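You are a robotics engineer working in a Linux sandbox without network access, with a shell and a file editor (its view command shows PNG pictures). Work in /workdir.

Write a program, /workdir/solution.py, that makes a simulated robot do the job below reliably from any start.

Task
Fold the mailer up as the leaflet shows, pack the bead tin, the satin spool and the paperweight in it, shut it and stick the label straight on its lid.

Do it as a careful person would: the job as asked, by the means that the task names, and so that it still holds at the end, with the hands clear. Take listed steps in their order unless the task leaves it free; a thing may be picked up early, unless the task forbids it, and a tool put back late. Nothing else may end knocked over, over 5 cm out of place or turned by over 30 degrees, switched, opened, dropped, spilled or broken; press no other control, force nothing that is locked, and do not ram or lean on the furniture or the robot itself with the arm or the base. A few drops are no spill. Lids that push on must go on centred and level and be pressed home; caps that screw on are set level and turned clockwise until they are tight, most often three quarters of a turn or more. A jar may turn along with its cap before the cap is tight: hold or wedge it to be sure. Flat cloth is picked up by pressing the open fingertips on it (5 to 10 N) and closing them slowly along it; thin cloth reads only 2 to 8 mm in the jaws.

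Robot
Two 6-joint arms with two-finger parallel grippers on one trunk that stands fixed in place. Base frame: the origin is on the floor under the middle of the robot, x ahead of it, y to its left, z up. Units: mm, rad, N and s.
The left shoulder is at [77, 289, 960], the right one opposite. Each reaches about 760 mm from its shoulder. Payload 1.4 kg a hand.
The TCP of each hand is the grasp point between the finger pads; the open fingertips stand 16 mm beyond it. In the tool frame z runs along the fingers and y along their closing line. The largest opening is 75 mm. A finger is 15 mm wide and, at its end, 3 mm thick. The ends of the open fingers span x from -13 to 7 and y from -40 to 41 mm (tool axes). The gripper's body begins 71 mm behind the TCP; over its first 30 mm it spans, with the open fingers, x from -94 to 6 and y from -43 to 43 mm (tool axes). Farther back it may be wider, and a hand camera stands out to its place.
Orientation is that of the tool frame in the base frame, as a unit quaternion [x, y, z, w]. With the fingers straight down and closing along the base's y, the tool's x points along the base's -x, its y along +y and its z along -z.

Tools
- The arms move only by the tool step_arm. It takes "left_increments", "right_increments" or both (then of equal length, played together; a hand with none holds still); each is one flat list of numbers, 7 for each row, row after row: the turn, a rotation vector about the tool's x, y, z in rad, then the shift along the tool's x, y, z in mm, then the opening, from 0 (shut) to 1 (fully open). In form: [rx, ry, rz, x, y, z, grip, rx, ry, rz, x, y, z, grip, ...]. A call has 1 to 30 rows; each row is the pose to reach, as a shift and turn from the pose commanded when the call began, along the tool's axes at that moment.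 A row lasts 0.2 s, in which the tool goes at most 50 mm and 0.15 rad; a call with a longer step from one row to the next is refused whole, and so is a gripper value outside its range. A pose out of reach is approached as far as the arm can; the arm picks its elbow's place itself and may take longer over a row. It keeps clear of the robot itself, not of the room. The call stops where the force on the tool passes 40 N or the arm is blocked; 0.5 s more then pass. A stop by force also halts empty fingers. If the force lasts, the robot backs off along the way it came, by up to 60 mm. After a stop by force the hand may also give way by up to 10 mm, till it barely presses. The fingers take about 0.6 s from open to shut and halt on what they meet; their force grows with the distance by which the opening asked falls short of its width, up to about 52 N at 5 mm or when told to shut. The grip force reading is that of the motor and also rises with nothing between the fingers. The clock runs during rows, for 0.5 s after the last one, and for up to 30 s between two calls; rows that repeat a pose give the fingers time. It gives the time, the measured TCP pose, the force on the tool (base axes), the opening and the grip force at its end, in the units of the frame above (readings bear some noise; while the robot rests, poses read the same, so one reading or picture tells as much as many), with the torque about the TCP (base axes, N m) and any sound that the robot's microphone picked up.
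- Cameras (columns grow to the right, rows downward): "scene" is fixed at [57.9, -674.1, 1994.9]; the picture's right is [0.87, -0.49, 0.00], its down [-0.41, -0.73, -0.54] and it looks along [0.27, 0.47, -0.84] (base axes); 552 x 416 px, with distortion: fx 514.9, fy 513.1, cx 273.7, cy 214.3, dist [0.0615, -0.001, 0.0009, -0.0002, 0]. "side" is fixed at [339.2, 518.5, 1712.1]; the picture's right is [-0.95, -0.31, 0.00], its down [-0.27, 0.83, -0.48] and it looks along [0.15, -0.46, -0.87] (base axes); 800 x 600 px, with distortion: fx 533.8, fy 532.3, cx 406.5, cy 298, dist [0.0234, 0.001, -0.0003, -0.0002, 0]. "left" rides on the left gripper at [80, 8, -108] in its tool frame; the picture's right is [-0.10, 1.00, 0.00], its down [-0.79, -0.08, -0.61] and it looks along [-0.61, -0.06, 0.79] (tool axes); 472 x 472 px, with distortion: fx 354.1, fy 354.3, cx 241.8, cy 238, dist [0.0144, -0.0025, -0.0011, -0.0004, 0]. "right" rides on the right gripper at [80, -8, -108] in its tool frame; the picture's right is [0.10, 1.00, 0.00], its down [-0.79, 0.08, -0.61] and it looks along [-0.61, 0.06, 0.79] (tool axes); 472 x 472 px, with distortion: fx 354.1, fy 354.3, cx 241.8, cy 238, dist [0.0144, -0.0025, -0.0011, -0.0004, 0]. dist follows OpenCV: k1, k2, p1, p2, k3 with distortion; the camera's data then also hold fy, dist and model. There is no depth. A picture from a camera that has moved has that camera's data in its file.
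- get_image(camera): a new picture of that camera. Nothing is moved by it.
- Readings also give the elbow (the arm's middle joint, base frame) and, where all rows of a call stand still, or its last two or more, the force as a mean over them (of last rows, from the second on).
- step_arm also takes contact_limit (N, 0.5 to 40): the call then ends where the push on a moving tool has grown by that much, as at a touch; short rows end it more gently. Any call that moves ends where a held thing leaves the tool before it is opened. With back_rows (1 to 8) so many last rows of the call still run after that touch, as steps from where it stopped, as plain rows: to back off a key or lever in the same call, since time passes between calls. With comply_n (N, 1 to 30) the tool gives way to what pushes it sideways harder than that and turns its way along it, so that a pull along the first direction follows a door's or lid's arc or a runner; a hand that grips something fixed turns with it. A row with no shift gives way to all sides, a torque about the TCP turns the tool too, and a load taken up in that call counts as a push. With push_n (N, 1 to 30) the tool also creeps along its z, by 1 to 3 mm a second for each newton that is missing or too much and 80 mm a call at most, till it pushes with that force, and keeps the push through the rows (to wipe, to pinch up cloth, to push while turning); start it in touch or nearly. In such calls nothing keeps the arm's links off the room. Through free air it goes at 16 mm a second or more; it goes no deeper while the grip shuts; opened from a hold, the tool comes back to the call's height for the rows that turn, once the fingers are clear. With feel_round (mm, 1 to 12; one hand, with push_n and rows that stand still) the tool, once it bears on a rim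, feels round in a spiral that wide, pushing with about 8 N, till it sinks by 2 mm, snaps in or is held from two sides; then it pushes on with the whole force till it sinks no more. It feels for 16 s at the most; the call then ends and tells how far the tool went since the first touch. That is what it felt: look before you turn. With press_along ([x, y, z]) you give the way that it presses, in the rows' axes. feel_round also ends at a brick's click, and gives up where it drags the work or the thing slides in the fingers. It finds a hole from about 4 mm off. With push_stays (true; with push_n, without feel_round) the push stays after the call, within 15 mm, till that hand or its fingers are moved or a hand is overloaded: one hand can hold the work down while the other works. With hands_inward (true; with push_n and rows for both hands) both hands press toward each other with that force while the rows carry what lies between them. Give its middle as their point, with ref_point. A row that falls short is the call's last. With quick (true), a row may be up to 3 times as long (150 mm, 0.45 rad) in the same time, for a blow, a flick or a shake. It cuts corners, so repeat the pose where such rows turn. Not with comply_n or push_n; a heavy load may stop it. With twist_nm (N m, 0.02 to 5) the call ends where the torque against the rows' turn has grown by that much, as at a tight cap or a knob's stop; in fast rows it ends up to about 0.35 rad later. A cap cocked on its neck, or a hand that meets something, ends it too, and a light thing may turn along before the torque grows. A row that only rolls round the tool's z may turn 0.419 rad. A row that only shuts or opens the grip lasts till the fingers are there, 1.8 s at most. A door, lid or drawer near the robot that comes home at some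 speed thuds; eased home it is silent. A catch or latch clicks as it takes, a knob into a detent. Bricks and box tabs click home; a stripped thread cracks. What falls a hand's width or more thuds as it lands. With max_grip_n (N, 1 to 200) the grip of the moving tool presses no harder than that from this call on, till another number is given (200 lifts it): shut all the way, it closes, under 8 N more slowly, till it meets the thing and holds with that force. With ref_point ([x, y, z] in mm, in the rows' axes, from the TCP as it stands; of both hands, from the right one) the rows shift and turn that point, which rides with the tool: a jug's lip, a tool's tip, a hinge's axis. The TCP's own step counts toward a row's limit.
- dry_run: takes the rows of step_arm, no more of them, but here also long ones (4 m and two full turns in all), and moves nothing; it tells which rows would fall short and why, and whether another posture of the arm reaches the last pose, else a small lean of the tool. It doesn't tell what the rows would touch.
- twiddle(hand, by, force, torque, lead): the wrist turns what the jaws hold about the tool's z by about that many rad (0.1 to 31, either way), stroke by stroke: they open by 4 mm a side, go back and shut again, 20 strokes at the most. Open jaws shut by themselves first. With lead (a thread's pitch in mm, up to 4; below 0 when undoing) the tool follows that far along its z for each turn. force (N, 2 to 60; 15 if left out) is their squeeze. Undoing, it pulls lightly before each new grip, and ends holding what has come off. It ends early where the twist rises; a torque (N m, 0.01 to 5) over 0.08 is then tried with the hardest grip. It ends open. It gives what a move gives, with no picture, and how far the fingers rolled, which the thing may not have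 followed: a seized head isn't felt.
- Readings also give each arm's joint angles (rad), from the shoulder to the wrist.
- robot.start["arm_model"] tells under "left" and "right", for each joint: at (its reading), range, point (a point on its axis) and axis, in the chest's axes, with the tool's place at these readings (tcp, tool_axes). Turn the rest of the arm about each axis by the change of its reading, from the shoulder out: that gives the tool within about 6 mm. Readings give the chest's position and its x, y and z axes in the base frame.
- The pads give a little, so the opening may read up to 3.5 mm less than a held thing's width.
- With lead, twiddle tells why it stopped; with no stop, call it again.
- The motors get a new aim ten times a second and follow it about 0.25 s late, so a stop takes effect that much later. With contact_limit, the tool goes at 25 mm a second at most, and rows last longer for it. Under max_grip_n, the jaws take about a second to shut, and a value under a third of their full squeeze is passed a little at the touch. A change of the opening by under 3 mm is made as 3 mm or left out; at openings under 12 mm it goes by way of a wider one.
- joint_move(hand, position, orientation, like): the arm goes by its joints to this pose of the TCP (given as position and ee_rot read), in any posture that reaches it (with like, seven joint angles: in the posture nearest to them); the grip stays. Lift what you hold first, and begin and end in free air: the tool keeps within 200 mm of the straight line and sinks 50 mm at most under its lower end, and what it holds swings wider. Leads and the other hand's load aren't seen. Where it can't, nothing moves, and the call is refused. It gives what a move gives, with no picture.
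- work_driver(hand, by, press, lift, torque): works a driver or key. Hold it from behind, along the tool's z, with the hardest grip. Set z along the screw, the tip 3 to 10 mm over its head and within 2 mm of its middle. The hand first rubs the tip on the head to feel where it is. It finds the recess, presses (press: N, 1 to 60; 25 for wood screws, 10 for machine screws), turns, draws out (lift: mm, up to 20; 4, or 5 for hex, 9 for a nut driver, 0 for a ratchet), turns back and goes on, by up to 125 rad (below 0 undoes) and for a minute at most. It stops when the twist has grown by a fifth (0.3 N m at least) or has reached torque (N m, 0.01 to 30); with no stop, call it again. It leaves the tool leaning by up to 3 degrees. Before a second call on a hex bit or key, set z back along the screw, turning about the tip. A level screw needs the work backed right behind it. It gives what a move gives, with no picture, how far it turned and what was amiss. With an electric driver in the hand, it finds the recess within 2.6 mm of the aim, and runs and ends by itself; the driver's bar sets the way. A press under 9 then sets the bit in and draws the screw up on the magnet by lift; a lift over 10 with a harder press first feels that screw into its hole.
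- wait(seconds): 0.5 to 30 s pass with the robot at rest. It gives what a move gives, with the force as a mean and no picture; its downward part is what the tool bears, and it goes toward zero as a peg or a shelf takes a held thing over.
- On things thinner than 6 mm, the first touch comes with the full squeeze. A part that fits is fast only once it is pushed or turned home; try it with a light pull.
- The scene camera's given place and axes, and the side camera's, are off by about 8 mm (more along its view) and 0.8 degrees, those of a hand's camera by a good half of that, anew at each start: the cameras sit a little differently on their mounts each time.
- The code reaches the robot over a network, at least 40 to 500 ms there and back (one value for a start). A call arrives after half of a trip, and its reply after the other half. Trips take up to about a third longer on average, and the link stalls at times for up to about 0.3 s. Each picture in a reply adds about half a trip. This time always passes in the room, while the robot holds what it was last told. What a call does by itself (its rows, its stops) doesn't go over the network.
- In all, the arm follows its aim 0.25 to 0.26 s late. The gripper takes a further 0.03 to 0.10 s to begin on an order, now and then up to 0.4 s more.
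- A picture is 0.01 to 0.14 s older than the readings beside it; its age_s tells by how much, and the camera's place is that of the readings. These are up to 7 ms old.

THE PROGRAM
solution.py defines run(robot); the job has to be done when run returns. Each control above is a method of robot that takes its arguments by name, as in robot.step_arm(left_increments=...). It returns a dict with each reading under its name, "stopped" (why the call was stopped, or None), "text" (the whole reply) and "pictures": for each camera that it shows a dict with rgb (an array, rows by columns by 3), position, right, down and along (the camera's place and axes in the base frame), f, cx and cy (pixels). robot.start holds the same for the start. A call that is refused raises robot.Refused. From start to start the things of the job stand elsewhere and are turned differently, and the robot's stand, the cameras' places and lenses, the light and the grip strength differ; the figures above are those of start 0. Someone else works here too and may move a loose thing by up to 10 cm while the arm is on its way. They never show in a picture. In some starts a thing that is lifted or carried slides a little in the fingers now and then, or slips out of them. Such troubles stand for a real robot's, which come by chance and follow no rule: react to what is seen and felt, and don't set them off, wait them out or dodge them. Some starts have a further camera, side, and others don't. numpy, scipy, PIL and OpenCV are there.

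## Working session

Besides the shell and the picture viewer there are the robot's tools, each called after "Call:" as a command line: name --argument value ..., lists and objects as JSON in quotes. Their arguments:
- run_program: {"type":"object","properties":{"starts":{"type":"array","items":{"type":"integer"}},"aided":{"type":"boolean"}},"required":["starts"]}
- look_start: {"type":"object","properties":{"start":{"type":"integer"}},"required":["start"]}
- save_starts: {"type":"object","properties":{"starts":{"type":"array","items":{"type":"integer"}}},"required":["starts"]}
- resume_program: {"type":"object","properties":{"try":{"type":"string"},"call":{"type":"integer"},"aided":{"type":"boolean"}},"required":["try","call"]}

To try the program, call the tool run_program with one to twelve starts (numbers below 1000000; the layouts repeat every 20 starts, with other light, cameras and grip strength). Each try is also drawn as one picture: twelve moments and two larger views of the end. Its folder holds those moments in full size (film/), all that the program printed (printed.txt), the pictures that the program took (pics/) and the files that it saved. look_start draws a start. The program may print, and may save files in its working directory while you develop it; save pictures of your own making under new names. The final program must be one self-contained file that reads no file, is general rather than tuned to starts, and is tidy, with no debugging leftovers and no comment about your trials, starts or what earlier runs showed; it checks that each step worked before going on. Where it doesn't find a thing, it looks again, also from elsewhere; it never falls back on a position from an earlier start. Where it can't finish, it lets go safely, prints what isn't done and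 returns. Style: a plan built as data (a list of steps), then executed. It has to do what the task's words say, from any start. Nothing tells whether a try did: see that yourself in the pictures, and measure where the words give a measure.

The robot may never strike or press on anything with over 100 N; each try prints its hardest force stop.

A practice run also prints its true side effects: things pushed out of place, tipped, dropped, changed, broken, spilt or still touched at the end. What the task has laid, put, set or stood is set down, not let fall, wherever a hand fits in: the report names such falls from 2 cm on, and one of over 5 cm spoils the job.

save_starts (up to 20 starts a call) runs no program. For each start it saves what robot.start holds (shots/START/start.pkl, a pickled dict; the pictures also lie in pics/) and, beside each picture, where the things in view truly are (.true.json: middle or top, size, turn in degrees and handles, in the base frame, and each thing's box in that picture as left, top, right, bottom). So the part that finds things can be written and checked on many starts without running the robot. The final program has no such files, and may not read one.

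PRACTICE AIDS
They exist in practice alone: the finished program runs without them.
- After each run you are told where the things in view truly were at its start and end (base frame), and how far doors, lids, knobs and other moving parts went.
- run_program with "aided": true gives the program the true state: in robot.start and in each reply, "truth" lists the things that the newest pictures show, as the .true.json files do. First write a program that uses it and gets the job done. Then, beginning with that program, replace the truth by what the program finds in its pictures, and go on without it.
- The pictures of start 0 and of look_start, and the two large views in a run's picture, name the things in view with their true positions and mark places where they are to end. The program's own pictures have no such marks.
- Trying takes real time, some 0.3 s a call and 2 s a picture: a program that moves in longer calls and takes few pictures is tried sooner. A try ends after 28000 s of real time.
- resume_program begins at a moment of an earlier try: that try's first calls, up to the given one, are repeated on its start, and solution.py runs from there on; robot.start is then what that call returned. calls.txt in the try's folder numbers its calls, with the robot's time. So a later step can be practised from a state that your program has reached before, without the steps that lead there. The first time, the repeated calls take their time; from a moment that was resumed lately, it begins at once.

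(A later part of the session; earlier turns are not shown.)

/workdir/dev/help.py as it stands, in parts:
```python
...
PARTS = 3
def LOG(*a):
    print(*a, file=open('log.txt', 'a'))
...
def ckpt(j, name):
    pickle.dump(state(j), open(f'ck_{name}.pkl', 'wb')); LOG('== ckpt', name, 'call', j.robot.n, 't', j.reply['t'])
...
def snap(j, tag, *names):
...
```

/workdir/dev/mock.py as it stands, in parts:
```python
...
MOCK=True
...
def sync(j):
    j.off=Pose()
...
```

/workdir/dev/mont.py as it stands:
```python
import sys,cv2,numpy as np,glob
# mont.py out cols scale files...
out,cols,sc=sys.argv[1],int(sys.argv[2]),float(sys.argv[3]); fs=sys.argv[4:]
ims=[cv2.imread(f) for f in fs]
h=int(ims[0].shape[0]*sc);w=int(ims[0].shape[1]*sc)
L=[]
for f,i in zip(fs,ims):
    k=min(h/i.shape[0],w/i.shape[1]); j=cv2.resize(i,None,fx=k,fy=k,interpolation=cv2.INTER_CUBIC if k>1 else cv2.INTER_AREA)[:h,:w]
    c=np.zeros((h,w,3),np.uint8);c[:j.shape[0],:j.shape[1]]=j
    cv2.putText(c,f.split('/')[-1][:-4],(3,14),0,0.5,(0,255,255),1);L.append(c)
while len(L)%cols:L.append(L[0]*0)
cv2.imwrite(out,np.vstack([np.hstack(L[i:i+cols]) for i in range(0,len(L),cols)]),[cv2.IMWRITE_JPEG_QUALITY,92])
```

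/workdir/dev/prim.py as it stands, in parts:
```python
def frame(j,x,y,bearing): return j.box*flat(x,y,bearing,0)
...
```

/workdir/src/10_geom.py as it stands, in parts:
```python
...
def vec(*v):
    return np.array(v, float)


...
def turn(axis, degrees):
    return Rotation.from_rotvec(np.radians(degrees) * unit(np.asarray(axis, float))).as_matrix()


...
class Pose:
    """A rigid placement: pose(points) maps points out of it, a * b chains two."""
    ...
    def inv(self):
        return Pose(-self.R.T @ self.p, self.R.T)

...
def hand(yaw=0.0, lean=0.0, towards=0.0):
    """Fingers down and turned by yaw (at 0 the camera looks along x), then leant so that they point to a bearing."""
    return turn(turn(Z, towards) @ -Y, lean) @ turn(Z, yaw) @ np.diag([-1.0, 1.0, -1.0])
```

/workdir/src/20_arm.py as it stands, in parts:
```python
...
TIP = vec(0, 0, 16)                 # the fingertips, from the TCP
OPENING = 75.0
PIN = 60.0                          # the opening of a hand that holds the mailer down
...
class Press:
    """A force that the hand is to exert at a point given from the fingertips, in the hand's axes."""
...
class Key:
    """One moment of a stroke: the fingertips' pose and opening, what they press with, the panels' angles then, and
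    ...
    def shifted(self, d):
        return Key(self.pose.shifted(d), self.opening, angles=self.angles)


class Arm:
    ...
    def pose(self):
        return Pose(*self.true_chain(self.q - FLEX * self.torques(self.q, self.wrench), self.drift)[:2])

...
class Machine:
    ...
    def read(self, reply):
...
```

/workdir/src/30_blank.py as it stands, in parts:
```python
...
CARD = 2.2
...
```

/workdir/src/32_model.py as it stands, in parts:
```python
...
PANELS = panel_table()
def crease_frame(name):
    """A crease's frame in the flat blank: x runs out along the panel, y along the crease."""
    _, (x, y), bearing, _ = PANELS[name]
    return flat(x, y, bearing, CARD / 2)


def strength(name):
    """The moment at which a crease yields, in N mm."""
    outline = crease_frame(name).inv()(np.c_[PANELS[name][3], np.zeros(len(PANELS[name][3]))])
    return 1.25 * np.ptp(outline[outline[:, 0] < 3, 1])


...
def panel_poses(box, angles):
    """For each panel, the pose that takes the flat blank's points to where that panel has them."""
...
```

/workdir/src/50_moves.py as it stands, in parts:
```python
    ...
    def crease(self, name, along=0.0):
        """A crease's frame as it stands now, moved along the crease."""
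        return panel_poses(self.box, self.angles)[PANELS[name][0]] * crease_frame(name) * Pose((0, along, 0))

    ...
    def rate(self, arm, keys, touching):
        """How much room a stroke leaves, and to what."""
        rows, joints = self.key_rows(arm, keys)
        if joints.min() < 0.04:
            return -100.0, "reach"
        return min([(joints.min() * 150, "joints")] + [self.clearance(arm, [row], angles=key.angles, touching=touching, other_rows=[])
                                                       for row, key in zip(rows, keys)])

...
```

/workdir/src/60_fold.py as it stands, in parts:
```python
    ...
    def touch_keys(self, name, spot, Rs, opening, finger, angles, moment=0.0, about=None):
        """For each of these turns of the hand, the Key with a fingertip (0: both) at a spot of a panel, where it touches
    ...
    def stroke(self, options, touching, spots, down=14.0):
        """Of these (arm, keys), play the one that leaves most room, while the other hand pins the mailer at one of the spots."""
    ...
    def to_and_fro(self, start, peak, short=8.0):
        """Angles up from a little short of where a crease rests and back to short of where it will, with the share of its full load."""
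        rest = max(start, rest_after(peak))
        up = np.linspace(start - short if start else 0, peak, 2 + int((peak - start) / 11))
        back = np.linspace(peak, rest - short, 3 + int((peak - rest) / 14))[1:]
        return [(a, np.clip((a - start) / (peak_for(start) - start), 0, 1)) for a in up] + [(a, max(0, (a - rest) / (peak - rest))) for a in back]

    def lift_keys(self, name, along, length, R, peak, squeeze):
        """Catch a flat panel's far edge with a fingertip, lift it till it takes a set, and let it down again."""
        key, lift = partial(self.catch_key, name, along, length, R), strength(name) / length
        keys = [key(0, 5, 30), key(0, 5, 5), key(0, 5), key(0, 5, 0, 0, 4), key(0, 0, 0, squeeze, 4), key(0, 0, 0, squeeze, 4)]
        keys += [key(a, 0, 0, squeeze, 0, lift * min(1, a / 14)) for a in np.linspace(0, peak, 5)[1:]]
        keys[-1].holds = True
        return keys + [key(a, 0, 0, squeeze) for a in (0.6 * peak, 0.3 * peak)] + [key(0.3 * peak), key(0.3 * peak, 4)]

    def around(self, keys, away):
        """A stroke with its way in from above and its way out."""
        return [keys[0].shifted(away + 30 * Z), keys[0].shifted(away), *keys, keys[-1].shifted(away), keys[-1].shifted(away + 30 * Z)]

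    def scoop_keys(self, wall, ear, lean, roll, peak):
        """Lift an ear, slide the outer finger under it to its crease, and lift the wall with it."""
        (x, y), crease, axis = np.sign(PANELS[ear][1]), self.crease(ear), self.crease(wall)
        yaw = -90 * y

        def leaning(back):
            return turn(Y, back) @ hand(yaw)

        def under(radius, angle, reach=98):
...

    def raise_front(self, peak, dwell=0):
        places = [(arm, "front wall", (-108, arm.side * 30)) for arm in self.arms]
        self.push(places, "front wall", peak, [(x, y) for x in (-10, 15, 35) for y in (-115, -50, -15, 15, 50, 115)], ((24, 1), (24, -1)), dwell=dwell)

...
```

```bash
cd /workdir && cat src/15_cam.py src/30_blank.py src/40_job.py dev/help.py build.sh chk.sh last.sh dev/mock.py dev/off.py
```

```text
# ---------------------------------------------------------------- cameras

class Camera:
    """One picture with its lens and place."""

    def __init__(self, data):
        axes = np.array([data["right"], data["down"], data["along"]], float).T
        self.pose = Pose(data["position"], Rotation.from_matrix(axes).as_matrix())
        self.focal, self.centre = vec(data["f"], data.get("fy", data["f"])), vec(data["cx"], data["cy"])
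        self.dist = np.array(data.get("dist", np.zeros(5)), float)
        self.rgb = np.ascontiguousarray(data["rgb"])
        logs = np.log(self.rgb.astype(np.float32) + 4)
        self.pink = logs[..., 0] + logs[..., 2] - 2 * logs[..., 1]
        dark = cv2.morphologyEx((self.rgb.max(axis=2) < 70).astype(np.uint8), cv2.MORPH_OPEN, np.ones((5, 5)))
        self.hidden = cv2.dilate(dark, np.ones((5, 5)))

    def at(self, pose):
        other = copy.copy(self)
        other.pose = pose
        return other

    def pixels(self, local):
        """Pixels of points given in the camera's own axes."""
        x, y = (local[..., i] / np.maximum(local[..., 2], 1.0) for i in (0, 1))
        r2 = np.minimum(x * x + y * y, 3.0)
        k1, k2, p1, p2, _ = self.dist
        radial = 1 + k1 * r2 + k2 * r2 * r2
        return np.stack([x * radial + 2 * p1 * x * y + p2 * (r2 + 2 * x * x),
                         y * radial + 2 * p2 * x * y + p1 * (r2 + 2 * y * y)], axis=-1) * self.focal + self.centre

    def project(self, points):
        return self.pixels((np.asarray(points, float) - self.pose.p) @ self.pose.R)

    def on_level(self, pixels, z):
        """Where the pixels' rays meet a level plane."""
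        K = np.array([[self.focal[0], 0, self.centre[0]], [0, self.focal[1], self.centre[1]], [0, 0, 1]])
        xy = cv2.undistortPoints(np.asarray(pixels, float).reshape(-1, 1, 2), K, self.dist).reshape(-1, 2)
        rays = np.c_[xy, np.ones(len(xy))] @ self.pose.R.T
        return self.pose.p + rays * (z - self.pose.p[2]) / rays[:, 2:]

    def sample(self, image, points, outside=0):
        """The image's values at a grid of points in space."""
        uv = self.project(points).astype(np.float32)
        return cv2.remap(image, uv[..., 0], uv[..., 1], cv2.INTER_LINEAR, borderValue=outside)

    def card_edges(self, points, along, outward, reach):
        """Seek the step from card to no card across each projected edge point: (found, pixel, normal)."""
        uv = self.project(points)
        tangent = unit(self.project(points + 0.5 * along) - uv)
        normal = np.c_[-tangent[:, 1], tangent[:, 0]]
        normal *= np.sign(((self.project(points + outward) - uv) * normal).sum(axis=1))[:, None]
        t = np.arange(-reach - 1.5, reach + 1.6, 0.5)
        grid = (uv[:, None] + t[:, None] * normal[:, None])[..., ::-1].transpose(2, 0, 1)
        value, hidden = map_coordinates(self.pink, grid, order=1), map_coordinates(self.hidden, grid, order=0, cval=1) > 0
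        step, t = np.where(hidden[:, :-6] | hidden[:, 6:], 0, value[:, :-6] - value[:, 6:]), t[3:-3]
        best = np.argmax(step * (1 - 0.3 * np.abs(t) / reach), axis=1)
        peak = step[np.arange(len(best)), best]
        weight = np.clip(step - 0.6 * peak[:, None], 0, None) * (np.abs(t - t[best, None]) < 3)
        offset = (weight * t).sum(axis=1) / (weight.sum(axis=1) + 1e-9)
        return peak > 0.2, uv + offset[:, None] * normal, normal


# ---------------------------------------------------------------- the mailer
# Its frame: the origin is under the middle of the floor, x points to the lid, y to the left.

CARD = 2.2
HALF_X, HALF_Y, WALL, LID = 54.0, 88.3, 63.0, 104.5
EAR_Y, WING_Y, ROLL = 84.7, 76.5, 6.7
# Cut edges of the left half of the flat blank, with the card on their right.
CUTS = [[(-106.6, 0), (-108, 5.4), (-112, 9.4), (-117.4, 10.8), (-117.4, 86)],
        [(-115, 89), (-114, 108.6), (-99.1, 135.1), (-61, 135.1)], [(-55.8, 137), (-55.8, 151)],
        [(-51.6, 160), (-48.6, 219.4), (-41, 219.4)], [(-15, 219.4), (15, 219.4)], [(41, 219.4), (48.6, 219.4), (51.6, 160)],
        [(55.8, 151), (55.8, 137)], [(61, 135.1), (99.1, 135.1), (114, 108.6), (115, 92)],
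        [(122.2, 92), (129.4, 103), (138.7, 113), (162.8, 131), (196.1, 131), (214.9, 78.2)],
        [(226, 72.8), (265, 72.5), (278.5, 58), (278.5, 0)]]
SLOTS = [[(x, 79.9), (x + 21.1, 79.9), (x + 21.1, 83.5), (x, 83.5), (x, 79.9)] for x in (17.7, -38.8)]


def edge_points(lines, spacing=3.0):
    """Points on the top face along these cuts and their mirror images, with the cuts' directions and outward normals."""
    points, along = [], []
    for line in lines:
        for a, b in zip(np.array(line), np.array(line)[1:]):
            n = max(1, int(np.linalg.norm(b - a) / spacing))
            points += [(*(a + (b - a) * (i + 1) / (n + 1)), CARD) for i in range(n)]
            along += [(*unit(b - a), 0)] * n
    return [np.vstack([v, v * vec(1, -1, 1)]) for v in (np.array(points), np.array(along), np.cross(Z, along))]


FLAT_EDGES = edge_points(CUTS + SLOTS)


def flat_edges(camera, blank, reach):
    """The flat blank's edges that a picture shows: points in the blank's frame, pixels and normals."""
    points, along, outward = FLAT_EDGES
    found, pixels, normals = camera.card_edges(blank(points), along @ blank.R.T, outward @ blank.R.T, reach)
    return points[found], pixels[found], normals[found]


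def place_camera(camera, blank, seeds, reaches, spread=(0.04, 8.0)):
    """Move a camera till the flat blank's outline fits its picture: (share of the edges that fit, camera, edges)."""
    def moved(v):
        return camera.at(camera.pose * Pose(v[3:] * spread[1], exp_rot(v[:3] * spread[0])))

    fits = []
    for v in seeds:
        for reach in reaches:
            points, pixels, normals = flat_edges(moved(v), blank, reach)
            fit = least_squares(lambda v: np.r_[((moved(v).project(blank(points)) - pixels) * normals).sum(axis=1),
                                                v * min(1, reach / 12)], v, loss="cauchy", f_scale=reach / 5, max_nfev=6)
            v = fit.x
        good = np.abs(fit.fun[:-6]) < 1.2
        in_view = np.sum(moved(v).sample(1 - camera.hidden, blank(FLAT_EDGES[0])[None]) > 0)
        fits.append((good.sum() / max(in_view, 120), moved(v), (points[good], pixels[good], normals[good])))
        if fits[-1][0] > 0.85:
            break
    return max(fits, key=lambda fit: fit[0])


def spot_blank(cameras):
    """The flat blank's rough pose, by sliding its shape over the fixed cameras' views of the table."""
    size, low = 4.0, vec(-150, -650)
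    grid = np.stack(np.meshgrid(low[0] + size * np.arange(300), low[1] + size * np.arange(370), [TABLE], indexing="ij"), -1)[:, :, 0]
    evidence = np.zeros(grid.shape[:2], np.float32)
    for camera in cameras:
        pink, seen = camera.sample(camera.pink, grid), camera.sample(1 - camera.hidden, grid) > 0
        table = np.median(pink[100:200, 60:300][seen[100:200, 60:300]])
        evidence += np.where(seen, np.clip((pink - table - 0.28) / 0.12, -1, 1), 0)
    half = np.vstack(CUTS)
    outline = np.vstack([half, half[::-1] * (1, -1)])
    best = (-np.inf,)
    for yaw in range(-60, 61, 2):
        shape = np.zeros((151, 151), np.uint8)
        cv2.fillPoly(shape, [np.int32((outline @ turn(Z, yaw)[:2, :2].T / size + 75)[:, ::-1].round())], 1)
        template = 2.0 * shape - cv2.dilate(shape, np.ones((11, 11)))
        score = cv2.matchTemplate(evidence, template.astype(np.float32), cv2.TM_CCORR) / shape.sum()
        i, j = np.unravel_index(score.argmax(), score.shape)
        best = max(best, (score[i, j], *grid[i + 75, j + 75, :2], yaw))
    return best[0], flat(*best[1:])


# ---------------------------------------------------------------- calibration

FINGER_ENDS = np.array([(6, -39, -1.0), (6, 39, -1.0)])      # the open fingers' corners that a hand's camera sees


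def finger_ends(cameras, mount):
    """The pixels of the open fingers' ends, from what stays dark in all of a hand's pictures."""
    grey = np.percentile([c.rgb.max(axis=2) / np.median(c.rgb[:150].max(axis=2)) for c in cameras], 65, axis=0)
    ends = []
    for u0, v0 in cameras[0].at(mount).project(FINGER_ENDS).round().astype(int):
        window = grey[v0 - 45:v0 + 50, u0 - 40:u0 + 40]
        dark, light = np.percentile(window, 4), np.median(window[:6])
        _, labels, stats, _ = cv2.connectedComponentsWithStats((window < (dark + light) / 2).astype(np.uint8))
        finger = max(set(labels[-1]) - {0}, key=lambda i: stats[i, 4])
        top = stats[finger, 1]
        u = int(round(np.nonzero(labels[top:top + 4] == finger)[1].mean()))
        end = window[top - 4:top + 5, u - 8:u + 9]
        cover = np.clip((np.median(end[:2]) - end) / (np.median(end[:2]) - end[-1].min()), 0, 1)
        cover[cover < 0.15] = 0
        ends.append((u0 - 40 + u + (cover[:8] * np.arange(-8, 9)).sum() / cover[:8].sum(),
                     v0 - 45 + top + 4.5 - cover[:, 7:10].mean(axis=1).sum()))
    return np.array(ends)


def fit_arm(arm, views, blank, ends=None):
    """Set the arm's errors so that its views of the blank, and of its own fingers, fit. Gives the misfit in pixels."""
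    q, drift = np.array([v[0] for v in views]), np.array([v[1] for v in views])

    def misfit(u):
        errors = ARM_PRIOR[0] + u * ARM_PRIOR[1]
        mount, out = arm.true_mount(errors), [u]
        for p, R, (_, _, camera, (points, pixels, normals)) in zip(*arm.true_chain(q, drift, errors)[:2], views):
            out.append(((camera.at(Pose(p, R) * mount).project(blank(points[::3])) - pixels[::3]) * normals[::3]).sum(axis=1) / 3)
        if ends is not None:
            out.append((views[0][2].at(mount).project(FINGER_ENDS) - ends).ravel() / 0.15)
        return np.concatenate(out)

    fit = least_squares(misfit, (arm.errors - ARM_PRIOR[0]) / ARM_PRIOR[1], max_nfev=10)
    arm.errors = ARM_PRIOR[0] + fit.x * ARM_PRIOR[1]
    return 3 * np.sqrt(np.mean(fit.fun[len(arm.errors):] ** 2))


# ---------------------------------------------------------------- the job

class Job(Machine):
    """What is known of the things, and the steps that are done to them."""

    def __init__(self, robot):
        super().__init__(robot)
        self.box = None             # the mailer's pose
        self.angles = dict.fromkeys(PANELS, 0.0)
        self.things = {}            # what else stands on the table
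        self.down = 0               # how hard a hand pins the mailer
        self.fixed = {}             # the fixed cameras' true places

    def rest_pose(self, arm):
        return Pose((300, arm.side * 430, 960), hand(arm.side * 10))

    def park(self, *arms):
        self.play({arm: arm.sweep(self.rest_pose(arm), OPENING) for arm in arms})

    def find_blank(self):
        names = [name for name in self.robot.start["pictures"] if name not in ("left", "right")]
        self.park(*self.arms)
        cameras = [self.picture(name) for name in names]
        score, self.box = spot_blank(cameras)
        for name, camera in zip(names, cameras):
            self.fixed[name] = place_camera(camera, self.box, [np.zeros(6)], (14, 8, 5, 3), (0.015, 8))[1].pose

    def view_poses(self, arm, count):
        """Poses from which a hand sees the blank well, as unlike each other as its reach allows."""
        rng = np.random.default_rng(0)
        poses = []
        for _ in range(600):
            R = hand(rng.uniform(-110, 110)) @ turn(Y, rng.uniform(-5, 35)) @ turn(X, rng.uniform(-25, 25))
            target = self.box((rng.uniform(-20, 90), rng.uniform(-60, 60), 0))
            pose = Pose(target - R @ (unit(vec(-0.4, 0, 0.92)) * rng.uniform(230, 300) + vec(80, 0, -124)), R)
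            if pose.p[2] > 835 and pose.p[0] > 270 and self.box.inv()(pose.p)[0] < 150:
                poses.append(pose)
        q, room = arm.posture(poses)
        q = q[room > 0.12]
        scaled = q * vec(2, 2, 1.5, 2, 2, 1)
        chosen = [int(np.argmin(np.abs(q[:, 5]) + np.abs(q[:, 4] - 1.57)))]
        while len(chosen) < min(count, len(q)):
            chosen.append(int(np.linalg.norm(scaled[:, None] - scaled[chosen], axis=2).min(axis=1).argmax()))
        return q[sorted(chosen, key=lambda i: q[i, 5])]

    def calibrate(self, arm):
        views = []
        for q in self.view_poses(arm, 9):
            self.play({arm: arm.sweep_joints(q, opening=OPENING)})
            self.settle()
            camera = self.picture(arm.name).at(arm.pose * arm.true_mount())
            seeds = [vec(a, b, 0, 0, 0, 0) for a in (0, -2, 2) for b in (0, -2, 2)]
            count, placed, edges = place_camera(camera, self.box, seeds, (30 if len(views) < 3 else 14, 14, 8, 5, 4))
            if count > 0.62:
                views.append((arm.q, arm.drift, placed, edges))
                misfit = fit_arm(arm, views, self.box)
        ends = finger_ends([v[2] for v in views], arm.true_mount())
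        misfit = fit_arm(arm, views, self.box, ends)
        LOG(arm.name, len(views), round(misfit, 2), (arm.errors - ARM_PRIOR[0]) / ARM_PRIOR[1])
        self.park(arm)


import pickle, os, base64, zlib, traceback
np.set_printoptions(precision=1, suppress=True, linewidth=200)
RESUME = None
PARTS = 3
def LOG(*a):
    print(*a, file=open('log.txt', 'a'))
class Proxy:
    def __init__(s, r, n=0):
        s.r, s.n, s.start, s.Refused = r, n, r.start, r.Refused; s.mark = 0; s.truth = {}; s.fresh = set(); s.note(r.start); s.npic = 0
    def note(s, r):
        if 'truth' in r:
            s.fresh = {t['name'] for t in r['truth']}
            for t in r['truth']: s.truth[t['name']] = dict(t, seen=s.n)
    def __getattr__(s, k):
        def f(*a, **kw):
            r = getattr(s.r, k)(*a, **kw); s.n += 1; s.note(r)
            if k == 'get_image': s.lastpic = r
            if 'text' in r:
                odd = [l for l in r['text'].split('\n') if l and not l.startswith(('t:', 'left_', 'right_', 'chest', 'left joints', 'right joints', 'taken'))]
                if odd or r.get('stopped'): LOG('   call', s.n, odd, r.get('stopped'))
            return r
        return f
def _plain(o):
    if isinstance(o, Pose): return ('__pose', o.p, o.R)
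    if isinstance(o, Camera): return None
    if isinstance(o, Slab): return ('__slab', _plain(vars(o)))
    if isinstance(o, dict): return {k: _plain(v) for k, v in o.items() if not isinstance(k, Arm)}
    if isinstance(o, list): return [_plain(v) for v in o]
    return o
def _rich(o):
    if isinstance(o, tuple) and len(o) == 2 and isinstance(o[0], str) and o[0] == '__slab':
        b = Slab.__new__(Slab); vars(b).update(_rich(o[1])); return b
    if isinstance(o, tuple) and len(o) == 3 and isinstance(o[0], str) and o[0] == '__pose': return Pose(o[1], o[2])
    if isinstance(o, dict): return {k: _rich(v) for k, v in o.items()}
    if isinstance(o, list): return [_rich(v) for v in o]
    return o
def state(j):
    return dict(n=j.robot.n, job=_plain({k: v for k, v in vars(j).items() if k not in ('robot', 'reply', 'left', 'right', 'arms')}), arms=[_plain(vars(a)) for a in j.arms])
def ckpt(j, name):
    pickle.dump(state(j), open(f'ck_{name}.pkl', 'wb')); LOG('== ckpt', name, 'call', j.robot.n, 't', j.reply['t'])
def load_state(j, S):
    j.arms = []
    for d in S['arms']:
        a = Arm.__new__(Arm); a.wrench = np.zeros(6); vars(a).update(_rich(d)); j.arms.append(a)
    j.angles = dict.fromkeys(PANELS, 0.0); j.things = {}; j.down = 0
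    j.left, j.right = j.arms; vars(j).update(_rich(S['job']))
def begin(robot):
    if RESUME is None:
        j = Job(Proxy(robot)); j.resumed = False; return j
    S = pickle.loads(zlib.decompress(base64.b64decode(RESUME)))
    j = Job.__new__(Job); j.robot = Proxy(robot, S['n']); load_state(j, S); j.resumed = True
    j.reply = robot.start if 't' in robot.start else {'t': 0}
    return j
SHORT = {'left': 'L', 'right': 'R', 'front': 'f', 'back': 'b', 'wall': 'w', 'ear': 'e', 'outer': 'o', 'inner': 'i', 'top': 't', 'lid': 'lid', 'wing': 'wg'}
def hinges(j):
    T = j.robot.truth
    if 'mailer' not in T: return ''
    m = T['mailer']
    return "M%.0f,%.0f,%.0f" % tuple(m['centre']) + f" {m['yaw']+90:.0f} t{m['tilt']} " + ' '.join(''.join(SHORT.get(w, w) for w in n.split()[1:]) + f"={t['now']:.1f}" for n, t in T.items() if 'now' in t and n in j.robot.fresh and changed(n, t['now']))
_was = {}
def changed(n, v):
    if abs(v - _was.get(n, 0)) < .9: return False
    _was[n] = v; return True
def show(j, tag, *arms):
    if tag == 'off': j.robot.mark = j.robot.n
    s = ''
    for a in arms:
        B = j.box.inv(); s += f" {a.name[0]} at{B(a.pose.p)} err{B.R @ (a.pose.p - a.goal.p)} felt{B.R @ a.felt} op{a.opening}"
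    LOG(f'{j.robot.n} {tag}{s} | {hinges(j)}'.replace('[ ', '[').replace('  ', ' '))
def snap(j, tag, *names):
    out = []
    for n in names or ('side',):
        c = j.picture(n); im = c.rgb
        if n in j.fixed:
            u, v = c.at(j.fixed[n]).project(j.box((30, 0, 50))); r = c.focal[0] * 260 / np.linalg.norm(j.fixed[n].p - j.box.p); k = 236 / r
            im = cv2.warpAffine(im, np.array([[k, 0, 236 - k * u], [0, k, 236 - k * v]]), (472, 472), flags=cv2.INTER_CUBIC)
        cv2.imwrite(f's{j.robot.n:03d}_{tag}_{n}.png', im[..., ::-1]); out.append(c)
    LOG(f'{j.robot.n} snap {tag} | {hinges(j)}')
    return out
def run(robot):
    j = begin(robot)
    try:
        experiment(j)
    except Exception:
        LOG(traceback.format_exc()[-900:]); print('EXC')
def tru(j, name):
    return j.robot.truth['mailer ' + name]['now']
def sync(j):
    """box pose from the truth (the model's frame is off the true one by a fixed pose)"""
    m = j.robot.truth['mailer']; T = flat(*m['centre'][:2], m['yaw'] + 90)
    if not hasattr(j, 'off'): j.off = j.box * T.inv()
    j.box = j.off * T
    for n, t in j.robot.truth.items():
        if 'now' in t and t['seen'] >= j.robot.mark: j.angles[n[7:].replace(' flap', '').replace('lid tuck','tuck')] = t['now']
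def slide_to(j, x, y, yaw):
    for _ in range(3):
        sync(j); T = j.off * flat(x, y, yaw); D = j.box.inv() * T
        if np.linalg.norm(D.p) < 12 and abs(D.yaw) < 4: break
        j.slide(T)
        if MOCK: break
    sync(j)
MOCK = False
#!/bin/bash
# build.sh exp.py [run checkpoint] : library + dev helpers + experiment
cd /workdir; cat src/[0-8]*.py dev/help.py "$1" > solution.py
if [ -n "$2" ]; then python3 - "$2" "$3" >> solution.py <<'P'
import sys,pickle,base64,zlib,glob
f=glob.glob(f'runs/{sys.argv[1]}*/ck_{sys.argv[2]}.pkl');assert len(f)==1,f
b=open(f[0],'rb').read();print('\nRESUME =',repr(base64.b64encode(zlib.compress(b))))
print('resume',f[0].split('/')[1],'call',pickle.loads(b)['n'],file=sys.stderr)
P
fi
python3 -m py_compile solution.py
#!/bin/bash
# chk.sh exp run ckpt : build and mock
cd /workdir; ./build.sh "$@" && python3 dev/mock.py ${S:-14} && grep -E "${G:-stroke|slide|travel}" /tmp/mock/log.txt | sed -E 's/np.float64//g; s/\(([-0-9]+\.[0-9])[0-9]+\)/\1/g' | cut -c1-${W:-170}
#!/bin/bash
# last.sh [cols scale] : log and montage of the last run
cd /workdir; d=$(ls -d runs/* | tail -1); date +%T; echo $d; sed -E "s/np.float64//g; s/([0-9]\.[0-9])[0-9]{4,}/\1/g" $d/log.txt | grep -vE "${X:-^   pin }" | cut -c1-${W:-170} | tail -n ${N:-60}
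rm -f v/m.jpg; ls $d/s*_*.png >/dev/null 2>&1 && python3 dev/mont.py v/m.jpg ${1:-4} ${2:-0.85} $(ls $d/s[0-9]*.png)
# dry check of solution.py against a kinematic stand-in: python3 dev/mock.py [start]
import sys,pickle,os,shutil
os.makedirs('/tmp/mock',exist_ok=True); os.chdir('/tmp/mock')
for f in os.listdir('.'): os.remove(f)
exec(compile(open('/workdir/solution.py').read(),'solution.py','exec'))
class Mock:
    class Refused(Exception): pass
    def __init__(s,n):
        s.start=pickle.load(open(f'/workdir/shots/{n%20}/start.pkl','rb')); s.t=0
        s.arms=[Arm(s.start,k) for k in ('left','right')]
        if RESUME:
            j=Job.__new__(Job); load_state(j,pickle.loads(zlib.decompress(base64.b64decode(RESUME)))); s.arms=j.arms
        s.start.update(s.reply(),pictures=s.start['pictures'])
    def reply(s):
        r=dict(t=s.t,stopped=None,text='',pictures={})
        for a in s.arms:
            q=np.zeros(7); q[a.joints]=a.q; p,R,_,_=a.chain(a.q)
            r.update({a.name+'_position':p,a.name+'_ee_rot':Rotation.from_matrix(R).as_quat(),a.name+'_joint angles':q,a.name+'_opening':a.grip*75,a.name+'_contact_force':[0,0,0],a.name+'_finger_force':0})
        return r
    def step_arm(s,**k):
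        for a in s.arms:
            rows=k.get(a.name+'_increments')
            if rows is None: continue
            base=a.sent; rows=np.reshape(rows,(-1,7))
            for r in rows:
                T=base*Pose(r[3:6],exp_rot(r[:3]))
                def f(q):
                    p,R,_,_=a.chain(q); return np.r_[(p-T.p)/200,log_rot(R@T.R.T)]
                q0=a.qc if hasattr(a,'qc') else a.q
                a.qc=least_squares(f,q0).x; a.drift=np.clip(a.drift+(a.qc-q0)/.004,-1,1)
            a.q=a.qc-a.drift*STICTION; a.sent=T; a.grip=rows[-1,6]
        s.t+=.2*max(len(v)/7 for n,v in k.items() if n.endswith("increments"))+.5
        return s.reply()
    def wait(s,seconds): s.t+=seconds; return s.reply()
    def get_image(s,camera): return dict(text='',pictures={camera:s.start['pictures'][camera]})
MOCK=True
Arm.pose=property(lambda a:a.goal)
Job.calibrate=lambda s,a:None
tru=lambda j,n:20
def sync(j):
    j.off=Pose()
m=Mock(int(sys.argv[1]) if len(sys.argv)>1 else 14); run(m)
L=open('log.txt').read() if os.path.exists('log.txt') else ''
print('mock t',round(m.t), L[L.find('Traceback'):][-600:] if 'Traceback' in L or 'Error' in L or 'Failed' in L else 'ok')
# offline helpers
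import glob,json,pickle,sys,os
src=''.join(open(f).read() for f in sorted(glob.glob('/workdir/src/[0-8]*.py')))+open('/workdir/dev/help.py').read()
exec(compile(src,'lib','exec'))
def LOG(*a): print(*a)
def pic(path):
    d=json.load(open(path.replace('.png','.json'))); d['rgb']=cv2.imread(path)[...,::-1]; return Camera(d)
def load_ck(run,name):
    j=Job.__new__(Job); load_state(j,pickle.load(open(glob.glob(f'/workdir/runs/{run}*/ck_{name}.pkl')[0],'rb'))); return j
def nominal_q(a,cam,q0):
    T=cam.pose*a.mount.inv()
    def f(q):
        p,R,_,_=a.chain(q); return np.r_[(p-T.p)/200,log_rot(R@T.R.T)]
    return least_squares(f,q0).x
```

View /workdir/start0/pics/000_side.png

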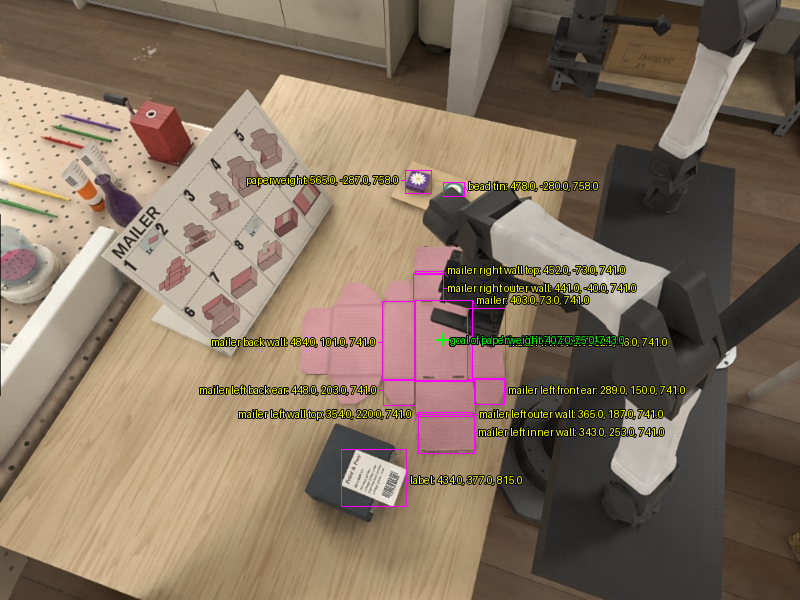

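```bash
cd /workdir && grep -vE '^   pin |stroke|^[0-9]+ pin' runs/045*/log.txt | sed -E 's/ at\[[^]]*\]//; s/np.float64//g' | cut -c1-150 | head -32; grep -E 'be=' runs/04[0-3]*/log.txt | sed -E 's/ at\[.*op/ /' | cut -c1-140 | tail -12
```

```text
116 caught l err[-3.9 -4. -2.1] felt[0.3 -8.2 -2.3] op24.6 | M413,94,741 6 t0 Lfe=24.9
117 {'front ear': 18} l err[2.2 -1.5 0.5] felt[-0.4 -1.  0.5] op23.9 | M413,94,741 6 t0 Lfe=11.6
118 {'ront wall': 3, 'front ear': 45} l err[-1.1 -3.1 0.8] felt[-0.2 0.9 2.2] op23.9 | M413,94,741 6 t0 Lfe=42.3 fw=2.0
119 {'ront wall': 68, 'front ear': 45} l err[20.6 -15.8 14.6] felt[-0.2 0.1 0.2] op23.9 | M413,94,741 6 t0 Lfe=47.5 fw=12.0
120 off | M413,94,741 6 t0 Lfe=35.7 fw=11.1
== ckpt fstart call 123 t 304.1
  push back wall 118 [(4.9), (6.3)] 6.8922861564001785 ('left lid wing', (0, 0), (9.617037281666715)) ('left', ((26.982931561131863), 'table'), 'slant
128 {'back wall': 65, 'lid': 4, ' lid wing': 5} l err[-1.8 -2.6 -4.8] felt[-2.2 0.7 1.3] op0.0 | M413,94,741 6 t0 Llidwg=5.0 bw=66.4 lid=1.3
129 {'back wall': 97, 'lid': 7, ' lid wing': 8} l err[-1.7 -1.6 -5.6] felt[-2.3 0.5 0.9] op0.0 | M413,94,741 6 t0 Llidwg=10.6 bw=97.5 lid=5.3
130 {'back wall': 118, 'lid': 7, ' lid wing': 8} l err[1.4 -1.5 0.2] felt[-1.9 0.7 -0.2] op0.0 | M413,94,741 6 t0 Llidwg=52.8
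131 off | M413,94,741 6 t0 Llidwg=19.1 bw=36.5 lid=-0.4
== ckpt back2 call 134 t 352.3
  push back wall 148 [(3.9), (6.1)] 43.52236031277173 ('right lid wing', (0, 0), (-11.368359340083392)) ('right', ((35.57183998054995), 'table'), 'sla
139 {'back wall': 73, 'lid': 6, ' lid wing': 9} r err[-7.2 4. -1.3] felt[-0.3 -0.1 0.4] op0.0 | M411,92,741 7 t0 Rlidwg=18.5
140 {'back wall': 116, 'lid': 7, ' lid wing': 9} r err[-8.8 1. -7.1] felt[-0.1 -0.2 0.1] op0.0 | M411,92,741 7 t0 
141 {'back wall': 148, 'lid': 7, ' lid wing': 9} r err[-7.1 -1.8 -7.1] felt[0.5 0.7 -0.2] op0.0 | M411,92,741 7 t0 
143 off | M411,92,741 7 t0 bw=28.1
   travel left -3 left lid wing
147 snap b | M410,91,741 7 t0 Lbe=4.6
== ckpt back call 147 t 432.3
  push front wall 100 [(29.2), (2.7), (2.3), (12.1)] 2.802847918604695 ('front wall', (24, 1), (12.80840551646741)) ('right', ((12.846385266081931), '
152 {'ront wall': 34} r err[12.5 5.2 17.1] felt[-0.5 -0.4 0.6] op24.4 | M410,92,741 7 t0 fw=7.6
153 {'ront wall': 67} r err[17.  1.9 19.4] felt[-0.8 -0.2 0.8] op24.4 | M410,92,741 7 t0 
154 {'ront wall': 100} r err[11.6 -2.8 9.9] felt[-0.1 -0.  0.3] op24.4 | M410,92,741 7 t0 
155 off | M410,92,741 7 t0 
== ckpt front1 call 158 t 470.6
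  push front wall 150 [(8.8), (2.3), (1.7), (5.3)] 3.6932119998789186 ('front wall', (24, 1), (9.717751770369167)) ('right', ((13.922977987116816), 's
163 {'ront wall': 56} r err[15.3 3.1 17.3] felt[-1.3 -0.6 1. ] op23.9 | M410,92,741 7 t0 
164 {'ront wall': 103} r err[10.4 -4.  7.4] felt[-0.  0.  0.4] op23.9 | M410,92,741 7 t0 
165 {'ront wall': 150} r err[-3.4 -7.6 -12.6] felt[-0.6 -0.4 0.5] op23.9 | M410,92,741 7 t0 
167 off | M410,92,741 7 t0 
171 snap f | M410,92,741 7 t0 
runs/040_start14/log.txt:83 {' back ear': 16} l 24.8 | M375,96,741 3 t0 Lbe=15.6
runs/040_start14/log.txt:84 {' back ear': 7} l 24.8 | M375,96,741 3 t0 Lbe=7.6
runs/040_start14/log.txt:85 {' back ear': 8} l 24.2 | M375,96,741 3 t0 Lbe=6.6
runs/040_start14/log.txt:86 {' back ear': 38} l 24.2 | M375,96,741 3 t0 Lbe=42.6
runs/040_start14/log.txt:87 {'back wall': 10, ' back ear': 38} l 24.6 | M375,96,741 3 t0 Lbe=38.9 bw=9.5
runs/040_start14/log.txt:88 {'back wall': 39, ' back ear': 38} l 24.8 | M375,96,741 3 t0 Lbe=39.8 bw=33.8
runs/040_start14/log.txt:89 {'back wall': 68, ' back ear': 38} l 24.6 | M375,96,741 3 t0 Lbe=37.1 bw=70.1
runs/040_start14/log.txt:90 {'back wall': 47, ' back ear': 38} l 24.4 | M375,96,741 3 t0 Lbe=36.6 bw=50.3
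runs/040_start14/log.txt:91 {'back wall': 27, ' back ear': 38} l 24.2 | M375,96,741 3 t0 Lbe=18.5 bw=28.9
runs/043_start14/log.txt:97 pin l 0.0 | M375,96,741 3 t0 Lbe=18.5 bw=28.8
```

```bash
cd /workdir && python3 - <<'P'
s=open('src/60_fold.py').read()
a=s.index("    def scoop_keys"); b=s.index("    def raise_front")
new='''    def astride(self, name, spot, R, angles, opening=0.0, force=(0, 0, 0)):
        """The Key with the pads either side of a panel's spot. R is given in the flat blank's frame."""
        panel = panel_poses(self.box, {**self.angles, **angles})[name]
        return Key(panel * Pose(vec(*spot, CARD / 2) - R @ PAD, R), opening, Press(panel.R @ force, PAD), angles)

    def handle_keys(self, wall, ear, tilt, spins, peak):
        """Lift an ear, pinch it, raise the wall by it, and leave the ear flat again."""
        (x, y), crease = np.sign(PANELS[ear][1]), self.crease(ear)
        spot, start, keys = (x * 95, y * 112), self.angles[ear], []

        def leaning(lean, spin=0):
            return turn(Y, lean) @ hand(-90 * y) @ turn(Y, x * spin)

        def pinch(a, e, spin, load=0.0, opening=0.0):
            force = turn(X, -y * e) @ Z * load * strength(wall) / 41
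            return self.astride(ear, spot, crease_frame(ear).R @ leaning(90, spin), {wall: a, ear: e}, opening, force)

        if start < 10:
            start, keys = 8, self.lift_keys(ear, 11 * x * y, 50.4, leaning(10), 28, 10)
        for t in np.linspace(0, 1, 6):
            a, R = start - 8 + t * (tilt + 8 - start), leaning(10 + t * (80 - tilt))
            keys += self.touch_keys(ear, crease_frame(ear)((47 - 10 * t, 10 * x * y, 0))[:2], (crease.R @ R)[None], 24, np.sign(R[0, 1]), {ear: a}, min(1, 2 * t) * strength(ear))
            if len(keys) == 1:
                keys = self.around(keys, 4 * crease.R[:, 0])[:3]
        low = self.angles[wall]
        near = pinch(low, tilt, spins[0], opening=14)
        keys += [near.shifted(near.pose.R[:, 1] * 5 * np.sign(near.pose.R[2, 1]))] + [pinch(low, tilt, spins[0])] * 4
        flat = 0
        for a, load in self.to_and_fro(low, peak, -4)[1:]:
            flat = max(flat, (a - low) / (peak - low))
            keys.append(pinch(a, tilt - (tilt + 12) * flat ** 1.5, spins[0] + (spins[1] - spins[0]) * flat, load))
        free = pinch(a, 0, spins[1], opening=20)
        return keys + [pinch(a, 0, spins[1]), free, free, free.shifted(-45 * free.pose.R[:, 2])]

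    def start_wall(self, wall):
        """Raise a flat wall part way by one of its ears."""
        ears = [f"{side} {wall.split()[0]} ear" for side in ("left", "right")]
        x = np.sign(PANELS[wall][1][0])
        options = [(arm, self.handle_keys(wall, ear, tilt, spins, 100)) for tilt in (48, 58) for spins in product((20, 0), (45, 60, 75, 30)) for arm, ear in zip(self.arms, ears)]
        self.stroke(options, ears + [wall], [(x * u, v) for u in (25, 12, 0, -15) for v in (-60, -30, 0, 30, 60)], 16)

'''
open('src/60_fold.py','w').write(s[:a]+new+s[b:])
s=open('src/20_arm.py').read()
s=s.replace("OPENING = 75.0","PAD = vec(0, 0, -11)                # where the pads bear, from the fingertips\nOPENING = 75.0")
open('src/20_arm.py','w').write(s)
P
cat > dev/e4.py <<'P'
def experiment(j):
    global PARTS; PARTS=8
    L,R=j.arms; j.angles['back wall']=41
    k=j.handle_keys('front wall','left front ear',48,(20,60),100)
    if MOCK:
        for q in k[14:]: P=j.box.inv()*q.pose; LOG('key',P.p,P.R[:,2],P.R[:,0],q.opening,j.box.R.T@q.press.force,np.round(list(q.angles.values())),j.rate(L,[q],['left front ear','front wall']))
    j.start_wall('front wall'); sync(j); ckpt(j,'fstart'); snap(j,'f')
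P
G='key|stroke|pin|travel' W=150 ./chk.sh dev/e4.py 043 slid2
```

```text
mock t 49 ok
key [-75.5 119.9   2.6] [-0.  -0.2 -1. ] [-1.  0.  0.] 24 [0. 0. 0.] [0.] (15.4, 'left outer wall')
key [-75.5 119.5   4.2] [-0.  -0.3 -1. ] [-1.  0.  0.] 24 [ 0.  -0.8  0.4] [10.] (15.1, 'left outer wall')
key [-75.5 117.2  11.5] [-0.  -0.4 -0.9] [-1.  0.  0.] 24 [ 0.  -1.3  0.8] [19.] (19.6, 'left outer wall')
key [-75.5 113.4  20.9] [-0.  -0.5 -0.9] [-1.  0.  0.] 24 [ 0.  -1.4  0.9] [29.] (26.3, 'left outer wall')
key [-75.5 108.1  29.1] [-0.  -0.6 -0.8] [-1.  0.  0.] 24 [ 0.  -1.2  1. ] [38.] (32.0, 'left outer wall')
key [-75.4 101.4  35.9] [-0.  -0.7 -0.7] [-1.  0.  0.] 24 [ 0.  -1.2  1.1] [48.] (36.6, 'left outer wall')
key [-91.2  92.3  17.1] [ 0.3 -0.6 -0.7] [-0.9 -0.2 -0.3] 14 [0. 0. 0.] [ 0. 48.] (-3.4, 'stand')
key [-91.2  96.1  13.8] [ 0.3 -0.6 -0.7] [-0.9 -0.2 -0.3] 0.0 [0. 0. 0.] [ 0. 48.] (-3.7, 'stand')
key [-91.2  96.1  13.8] [ 0.3 -0.6 -0.7] [-0.9 -0.2 -0.3] 0.0 [0. 0. 0.] [ 0. 48.] (-3.7, 'stand')
key [-91.2  96.1  13.8] [ 0.3 -0.6 -0.7] [-0.9 -0.2 -0.3] 0.0 [0. 0. 0.] [ 0. 48.] (-3.7, 'stand')
key [-91.2  96.1  13.8] [ 0.3 -0.6 -0.7] [-0.9 -0.2 -0.3] 0.0 [0. 0. 0.] [ 0. 48.] (-3.7, 'stand')
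key [-86.3  97.   21.6] [ 0.3 -0.6 -0.7] [-0.9 -0.3 -0.1] 0.0 [ 1.2 -0.   5.1] [14. 45.] (24.1, 'stand')
key [-82.1  98.   25.9] [ 0.2 -0.7 -0.7] [-0.9 -0.4  0. ] 0.0 [ 2.1 -0.   4.8] [23. 41.] (36.7, 'left front ear')
key [-77.5  99.2  29.2] [ 0.2 -0.7 -0.7] [-0.9 -0.4  0.2] 0.0 [ 2.8 -0.   4.4] [33. 37.] (37.7, 'left outer wall')
key [-72.9 100.5  31.4] [ 0.2 -0.7 -0.7] [-0.8 -0.5  0.3] 0.0 [ 3.5 -0.   3.9] [42. 31.] (32.9, 'left inner wall')
key [-68.4 101.8  32.8] [ 0.1 -0.7 -0.7] [-0.7 -0.6  0.4] 0.0 [ 4.1 -0.   3.2] [52. 26.] (27.3, 'left inner wall')
key [-64.2 103.1  33.4] [ 0.1 -0.7 -0.7] [-0.5 -0.7  0.5] 0.0 [ 4.6 -0.   2.5] [62. 19.] (25.5, 'left inner wall')
key [-60.6 104.3  33.5] [ 0.1 -0.6 -0.8] [-0.4 -0.7  0.6] 0.0 [ 5.  -0.   1.7] [71. 12.] (28.4, 'table')
key [-57.6 105.2  33.2] [ 0.1 -0.6 -0.8] [-0.2 -0.8  0.6] 0.0 [ 5.2 -0.   0.8] [81.  4.] (34.9, 'table')
key [-55.1 105.8  33. ] [ 0.  -0.6 -0.8] [ 0.1 -0.8  0.6] 0.0 [ 5.2 -0.  -0. ] [90. -4.] (37.3, 'left outer wall')
key [-53.  106.   32.9] [-0.  -0.5 -0.9] [ 0.3 -0.8  0.5] 0.0 [ 5.2 -0.  -0.9] [100. -12.] (34.4, 'joints')
key [-57.9 106.   32.7] [ 0.1 -0.5 -0.9] [ 0.2 -0.8  0.5] 0.0 [ 4.3 -0.  -0.1] [ 91. -12.] (35.3, 'joints')
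key [-62.7 106.   31.7] [ 0.2 -0.5 -0.8] [ 0.1 -0.8  0.5] 0.0 [ 3.3 -0.   0.4] [ 82. -12.] (36.1, 'joints')
key [-67.3 106.   30. ] [ 0.3 -0.5 -0.8] [ 0.  -0.8  0.5] 0.0 [ 2.3 -0.   0.7] [ 73. -12.] (34.0, 'table')
key [-71.6 106.   27.6] [ 0.5 -0.5 -0.7] [-0.1 -0.8  0.5] 0.0 [ 1.3 -0.   0.6] [ 65. -12.] (21.9, 'table')
key [-75.5 106.   24.6] [ 0.6 -0.5 -0.7] [-0.1 -0.8  0.5] 0.0 [ 0.4 -0.   0.2] [ 56. -12.] (9.1, 'table')
key [-71.7 106.5  27.1] [ 0.5 -0.5 -0.7] [-0.3 -0.9  0.4] 0.0 [0. 0. 0.] [56.  0.] (24.6, 'table')
key [-71.7 106.5  27.1] [ 0.5 -0.5 -0.7] [-0.3 -0.9  0.4] 20 [0. 0. 0.] [56.  0.] (23.2, 'table')
key [-71.7 106.5  27.1] [ 0.5 -0.5 -0.7] [-0.3 -0.9  0.4] 20 [0. 0. 0.] [56.  0.] (23.2, 'table')
key [-93.6 129.   59.3] [ 0.5 -0.5 -0.7] [-0.3 -0.9  0.4] 20 [0. 0. 0.] [56.  0.] (30.7, 'joints')
   pin right [-12.    0.    2.2] 60.0 [0.5 0.9 0. ] [ 0.  0. -1.] twist 0.96 (5, 'other arm')
   pin right [-12.    0.    5.2] 60.0 [-0.7 -0.7  0. ] [-0.4  0.4 -0.9] twist 0.96 (7, 'front wall')
   pin right [-12.    0.    3.8] 60.0 [-0.  1.  0.] [ 0.3 -0.  -1. ] twist 0.96 (13, 'front wall')
  stroke ['left front ear', 'right front ear', 'front wall'] (8.0, 10) (9.1, 'table') [(13, 'joints', 12), (13, 'joints', 28), (9, 'table', 10), (9, '
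114 pin r at[-12.  0.  3.8] err[0. 0. 0.] felt[-0.4 -0.2 0.4] op60.0 | resume 043_start14 call 111
```

```bash
cd /workdir && sed -i 's/crease_frame(ear)((47 - 10 \* t, 10 \* x \* y, 0))/crease_frame(ear)((47 - 12 * t, (11 - 18 * t) * x * y, 0))/' src/60_fold.py && G='stroke|travel' W=150 ./chk.sh dev/e4.py 043 slid2
```

```text
mock t 48 ok
  stroke ['left front ear', 'right front ear', 'front wall'] (8.0, 10) (9.1, 'table') [(13, 'joints', 12), (13, 'joints', 28), (9, 'table', 10), (9, 'resume 043_start14 call 111
```

Call:
resume_program --try "043_start14" --call 111 --aided true

```text
start 14: the program ran to its end; ended at 274 s after 5 calls; force stops 0; side effects: order box is still touched; order box left front ear is still touched; picture: runs/046_start14/film.png
truly, at the start (base frame, mm): mailer middle [356.0, 108.0, 741.0], turned -88.0 degrees; bead tin middle [399.0, -214.0, 758.0], turned -74.0 degrees; mailer inside top [360.0, 108.0, 743.0], turned -88.0 degrees; satin spool middle [312.0, -230.0, 758.0], turned -74.0 degrees; paperweight middle [482.0, -185.0, 758.0], turned -68.0 degrees; label middle [371.0, 424.0, 815.0], turned -107.0 degrees; mailer left outer wall middle [352.0, 228.0, 741.0], turned to -0.0 degrees (shut 90.0, open 0.0); mailer left wall top middle [350.0, 263.0, 741.0], turned to 0.0 degrees (shut 90.0, open 0.0); mailer left front ear middle [268.0, 213.0, 741.0], turned to -0.0 degrees (shut 90.0, open 0.0); mailer left back ear middle [436.0, 220.0, 741.0], turned to 0.0 degrees (shut 90.0, open 0.0); mailer front wall middle [271.0, 105.0, 741.0], turned to 0.0 degrees (shut 90.0, open 0.0); mailer left inner wall middle [349.0, 297.0, 741.0], turned to 0.0 degrees (shut 90.0, open 0.0); mailer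 back wall middle [442.0, 111.0, 741.0], turned to -0.0 degrees (shut 90.0, open 0.0); mailer left lid wing middle [522.0, 215.0, 741.0], turned to 0.0 degrees (shut 90.0, open 0.0); mailer lid middle [526.0, 115.0, 741.0], turned to -0.0 degrees (shut 90.0, open 0.0); mailer right outer wall middle [361.0, -12.0, 741.0], turned to -0.0 degrees (shut 90.0, open 0.0)
truly, at the end (base frame, mm): mailer middle [409.0, 96.0, 741.0], turned -87.0 degrees; bead tin middle [399.0, -214.0, 758.0], turned -74.0 degrees; mailer inside top [413.0, 96.0, 743.0], turned -87.0 degrees; satin spool middle [312.0, -230.0, 758.0], turned -74.0 degrees; paperweight middle [482.0, -185.0, 758.0], turned -68.0 degrees; label middle [371.0, 424.0, 815.0], turned -107.0 degrees; mailer left front ear middle [319.0, 200.0, 742.0], turned to -0.0 degrees (shut 90.0, open 0.0); mailer front wall middle [324.0, 91.0, 742.0], turned to 0.1 degrees (shut 90.0, open 0.0); mailer left outer wall middle [403.0, 216.0, 741.0], turned to 0.0 degrees (shut 90.0, open 0.0); mailer left wall top middle [401.0, 251.0, 742.0], turned to 0.2 degrees (shut 90.0, open 0.0); mailer back wall middle [487.0, 100.0, 762.0], turned to 40.1 degrees (shut 90.0, open 0.0); mailer left inner wall middle [399.0, 285.0, 742.0], turned to -0.0 degrees (shut 90.0, open 0.0); mailer right outer wall middle [416.0, -24.0, 742.0], turned to 0.1 degrees (shut 90.0, open 0.0); mailer right front ear middle [331.0, -17.0, 742.0], turned to 0.1 degrees (shut 90.0, open 0.0); mailer left back ear middle [476.0, 207.0, 767.0], turned to 18.3 degrees (shut 90.0, open 0.0); mailer right back ear middle [492.0, -8.0, 761.0], turned to 0.0 degrees (shut 90.0, open 0.0)
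truly, parts that move: mailer left outer wall turns from 90 (shut) to 0 (open) degrees: -0 at the start, -0 to -0 on the way, 0 at the end; mailer left wall top turns from 90 (shut) to 0 (open) degrees: 0 at the start, 0 to 0.2 on the way, 0.2 at the end; mailer left front ear turns from 90 (shut) to 0 (open) degrees: -0 at the start, -0 to -0 on the way, -0 at the end; mailer left back ear turns from 90 (shut) to 0 (open) degrees: 0 at the start, 0 to 18.3 on the way, 18.3 at the end; mailer front wall turns from 90 (shut) to 0 (open) degrees: 0 at the start, 0 to 0.1 on the way, 0.1 at the end; mailer left inner wall turns from 90 (shut) to 0 (open) degrees: 0 at the start, 0 to 0 on the way, -0 at the end; mailer back wall turns from 90 (shut) to 0 (open) degrees: -0 at the start, -0 to 40.2 on the way, 40.1 at the end; mailer left lid wing turns from 90 (shut) to 0 (open) degrees: 0 at the start, 0 to 0 on the way, 0 at the end
EXC
```

```bash
cd /workdir && N=100 X='^   pin |stroke|^[0-9]+ pin' W=160 ./last.sh
```

```text
01:40:07
runs/046_start14
   call 116 ['left hand out of reach, approached as far as the arm can: row 16 (row 16: the arm would meet the other arm; short by 9.0 mm and 0.017 rad)'] None
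py", line 1045, in start_wall
    ~~~~~~~~~~~^^^^^^^^^^^^^^^^^^^^^^^^^^^^^^^^^^^^^^^^^^^^^^^^^^^^^^^^^^^^^^^^^^^^^^^^^^^^^^^^^^^^^^^^^^^^^^^^^^^
    self.perform(*options[best[1]], best[2], down)
    ~~~~~~~~~~~~^^^^^^^^^^^^^^^^^^^^^^^^^^^^^^^^^^
  File "solution.py", line 976, in perform
    first = self.enter(arm, keys)
  File "solution.py", line 966, in enter
    self.follow(arm, keys[1:held[0]]); show(self,'caught',arm)
    ~~~~~~~~~~~^^^^^^^^^^^^^^^^^^^^^^
  File "solution.py", line 843, in follow
    return self.play(rows)
           ~~~~~~~~~^^^^^^
  File "solution.py", line 386, in play
    raise Failed(f"the arm stopped short: {self.reply['stopped'] or 'out of reach'}")
<run_path>.Failed: the arm stopped short: out of reach
```

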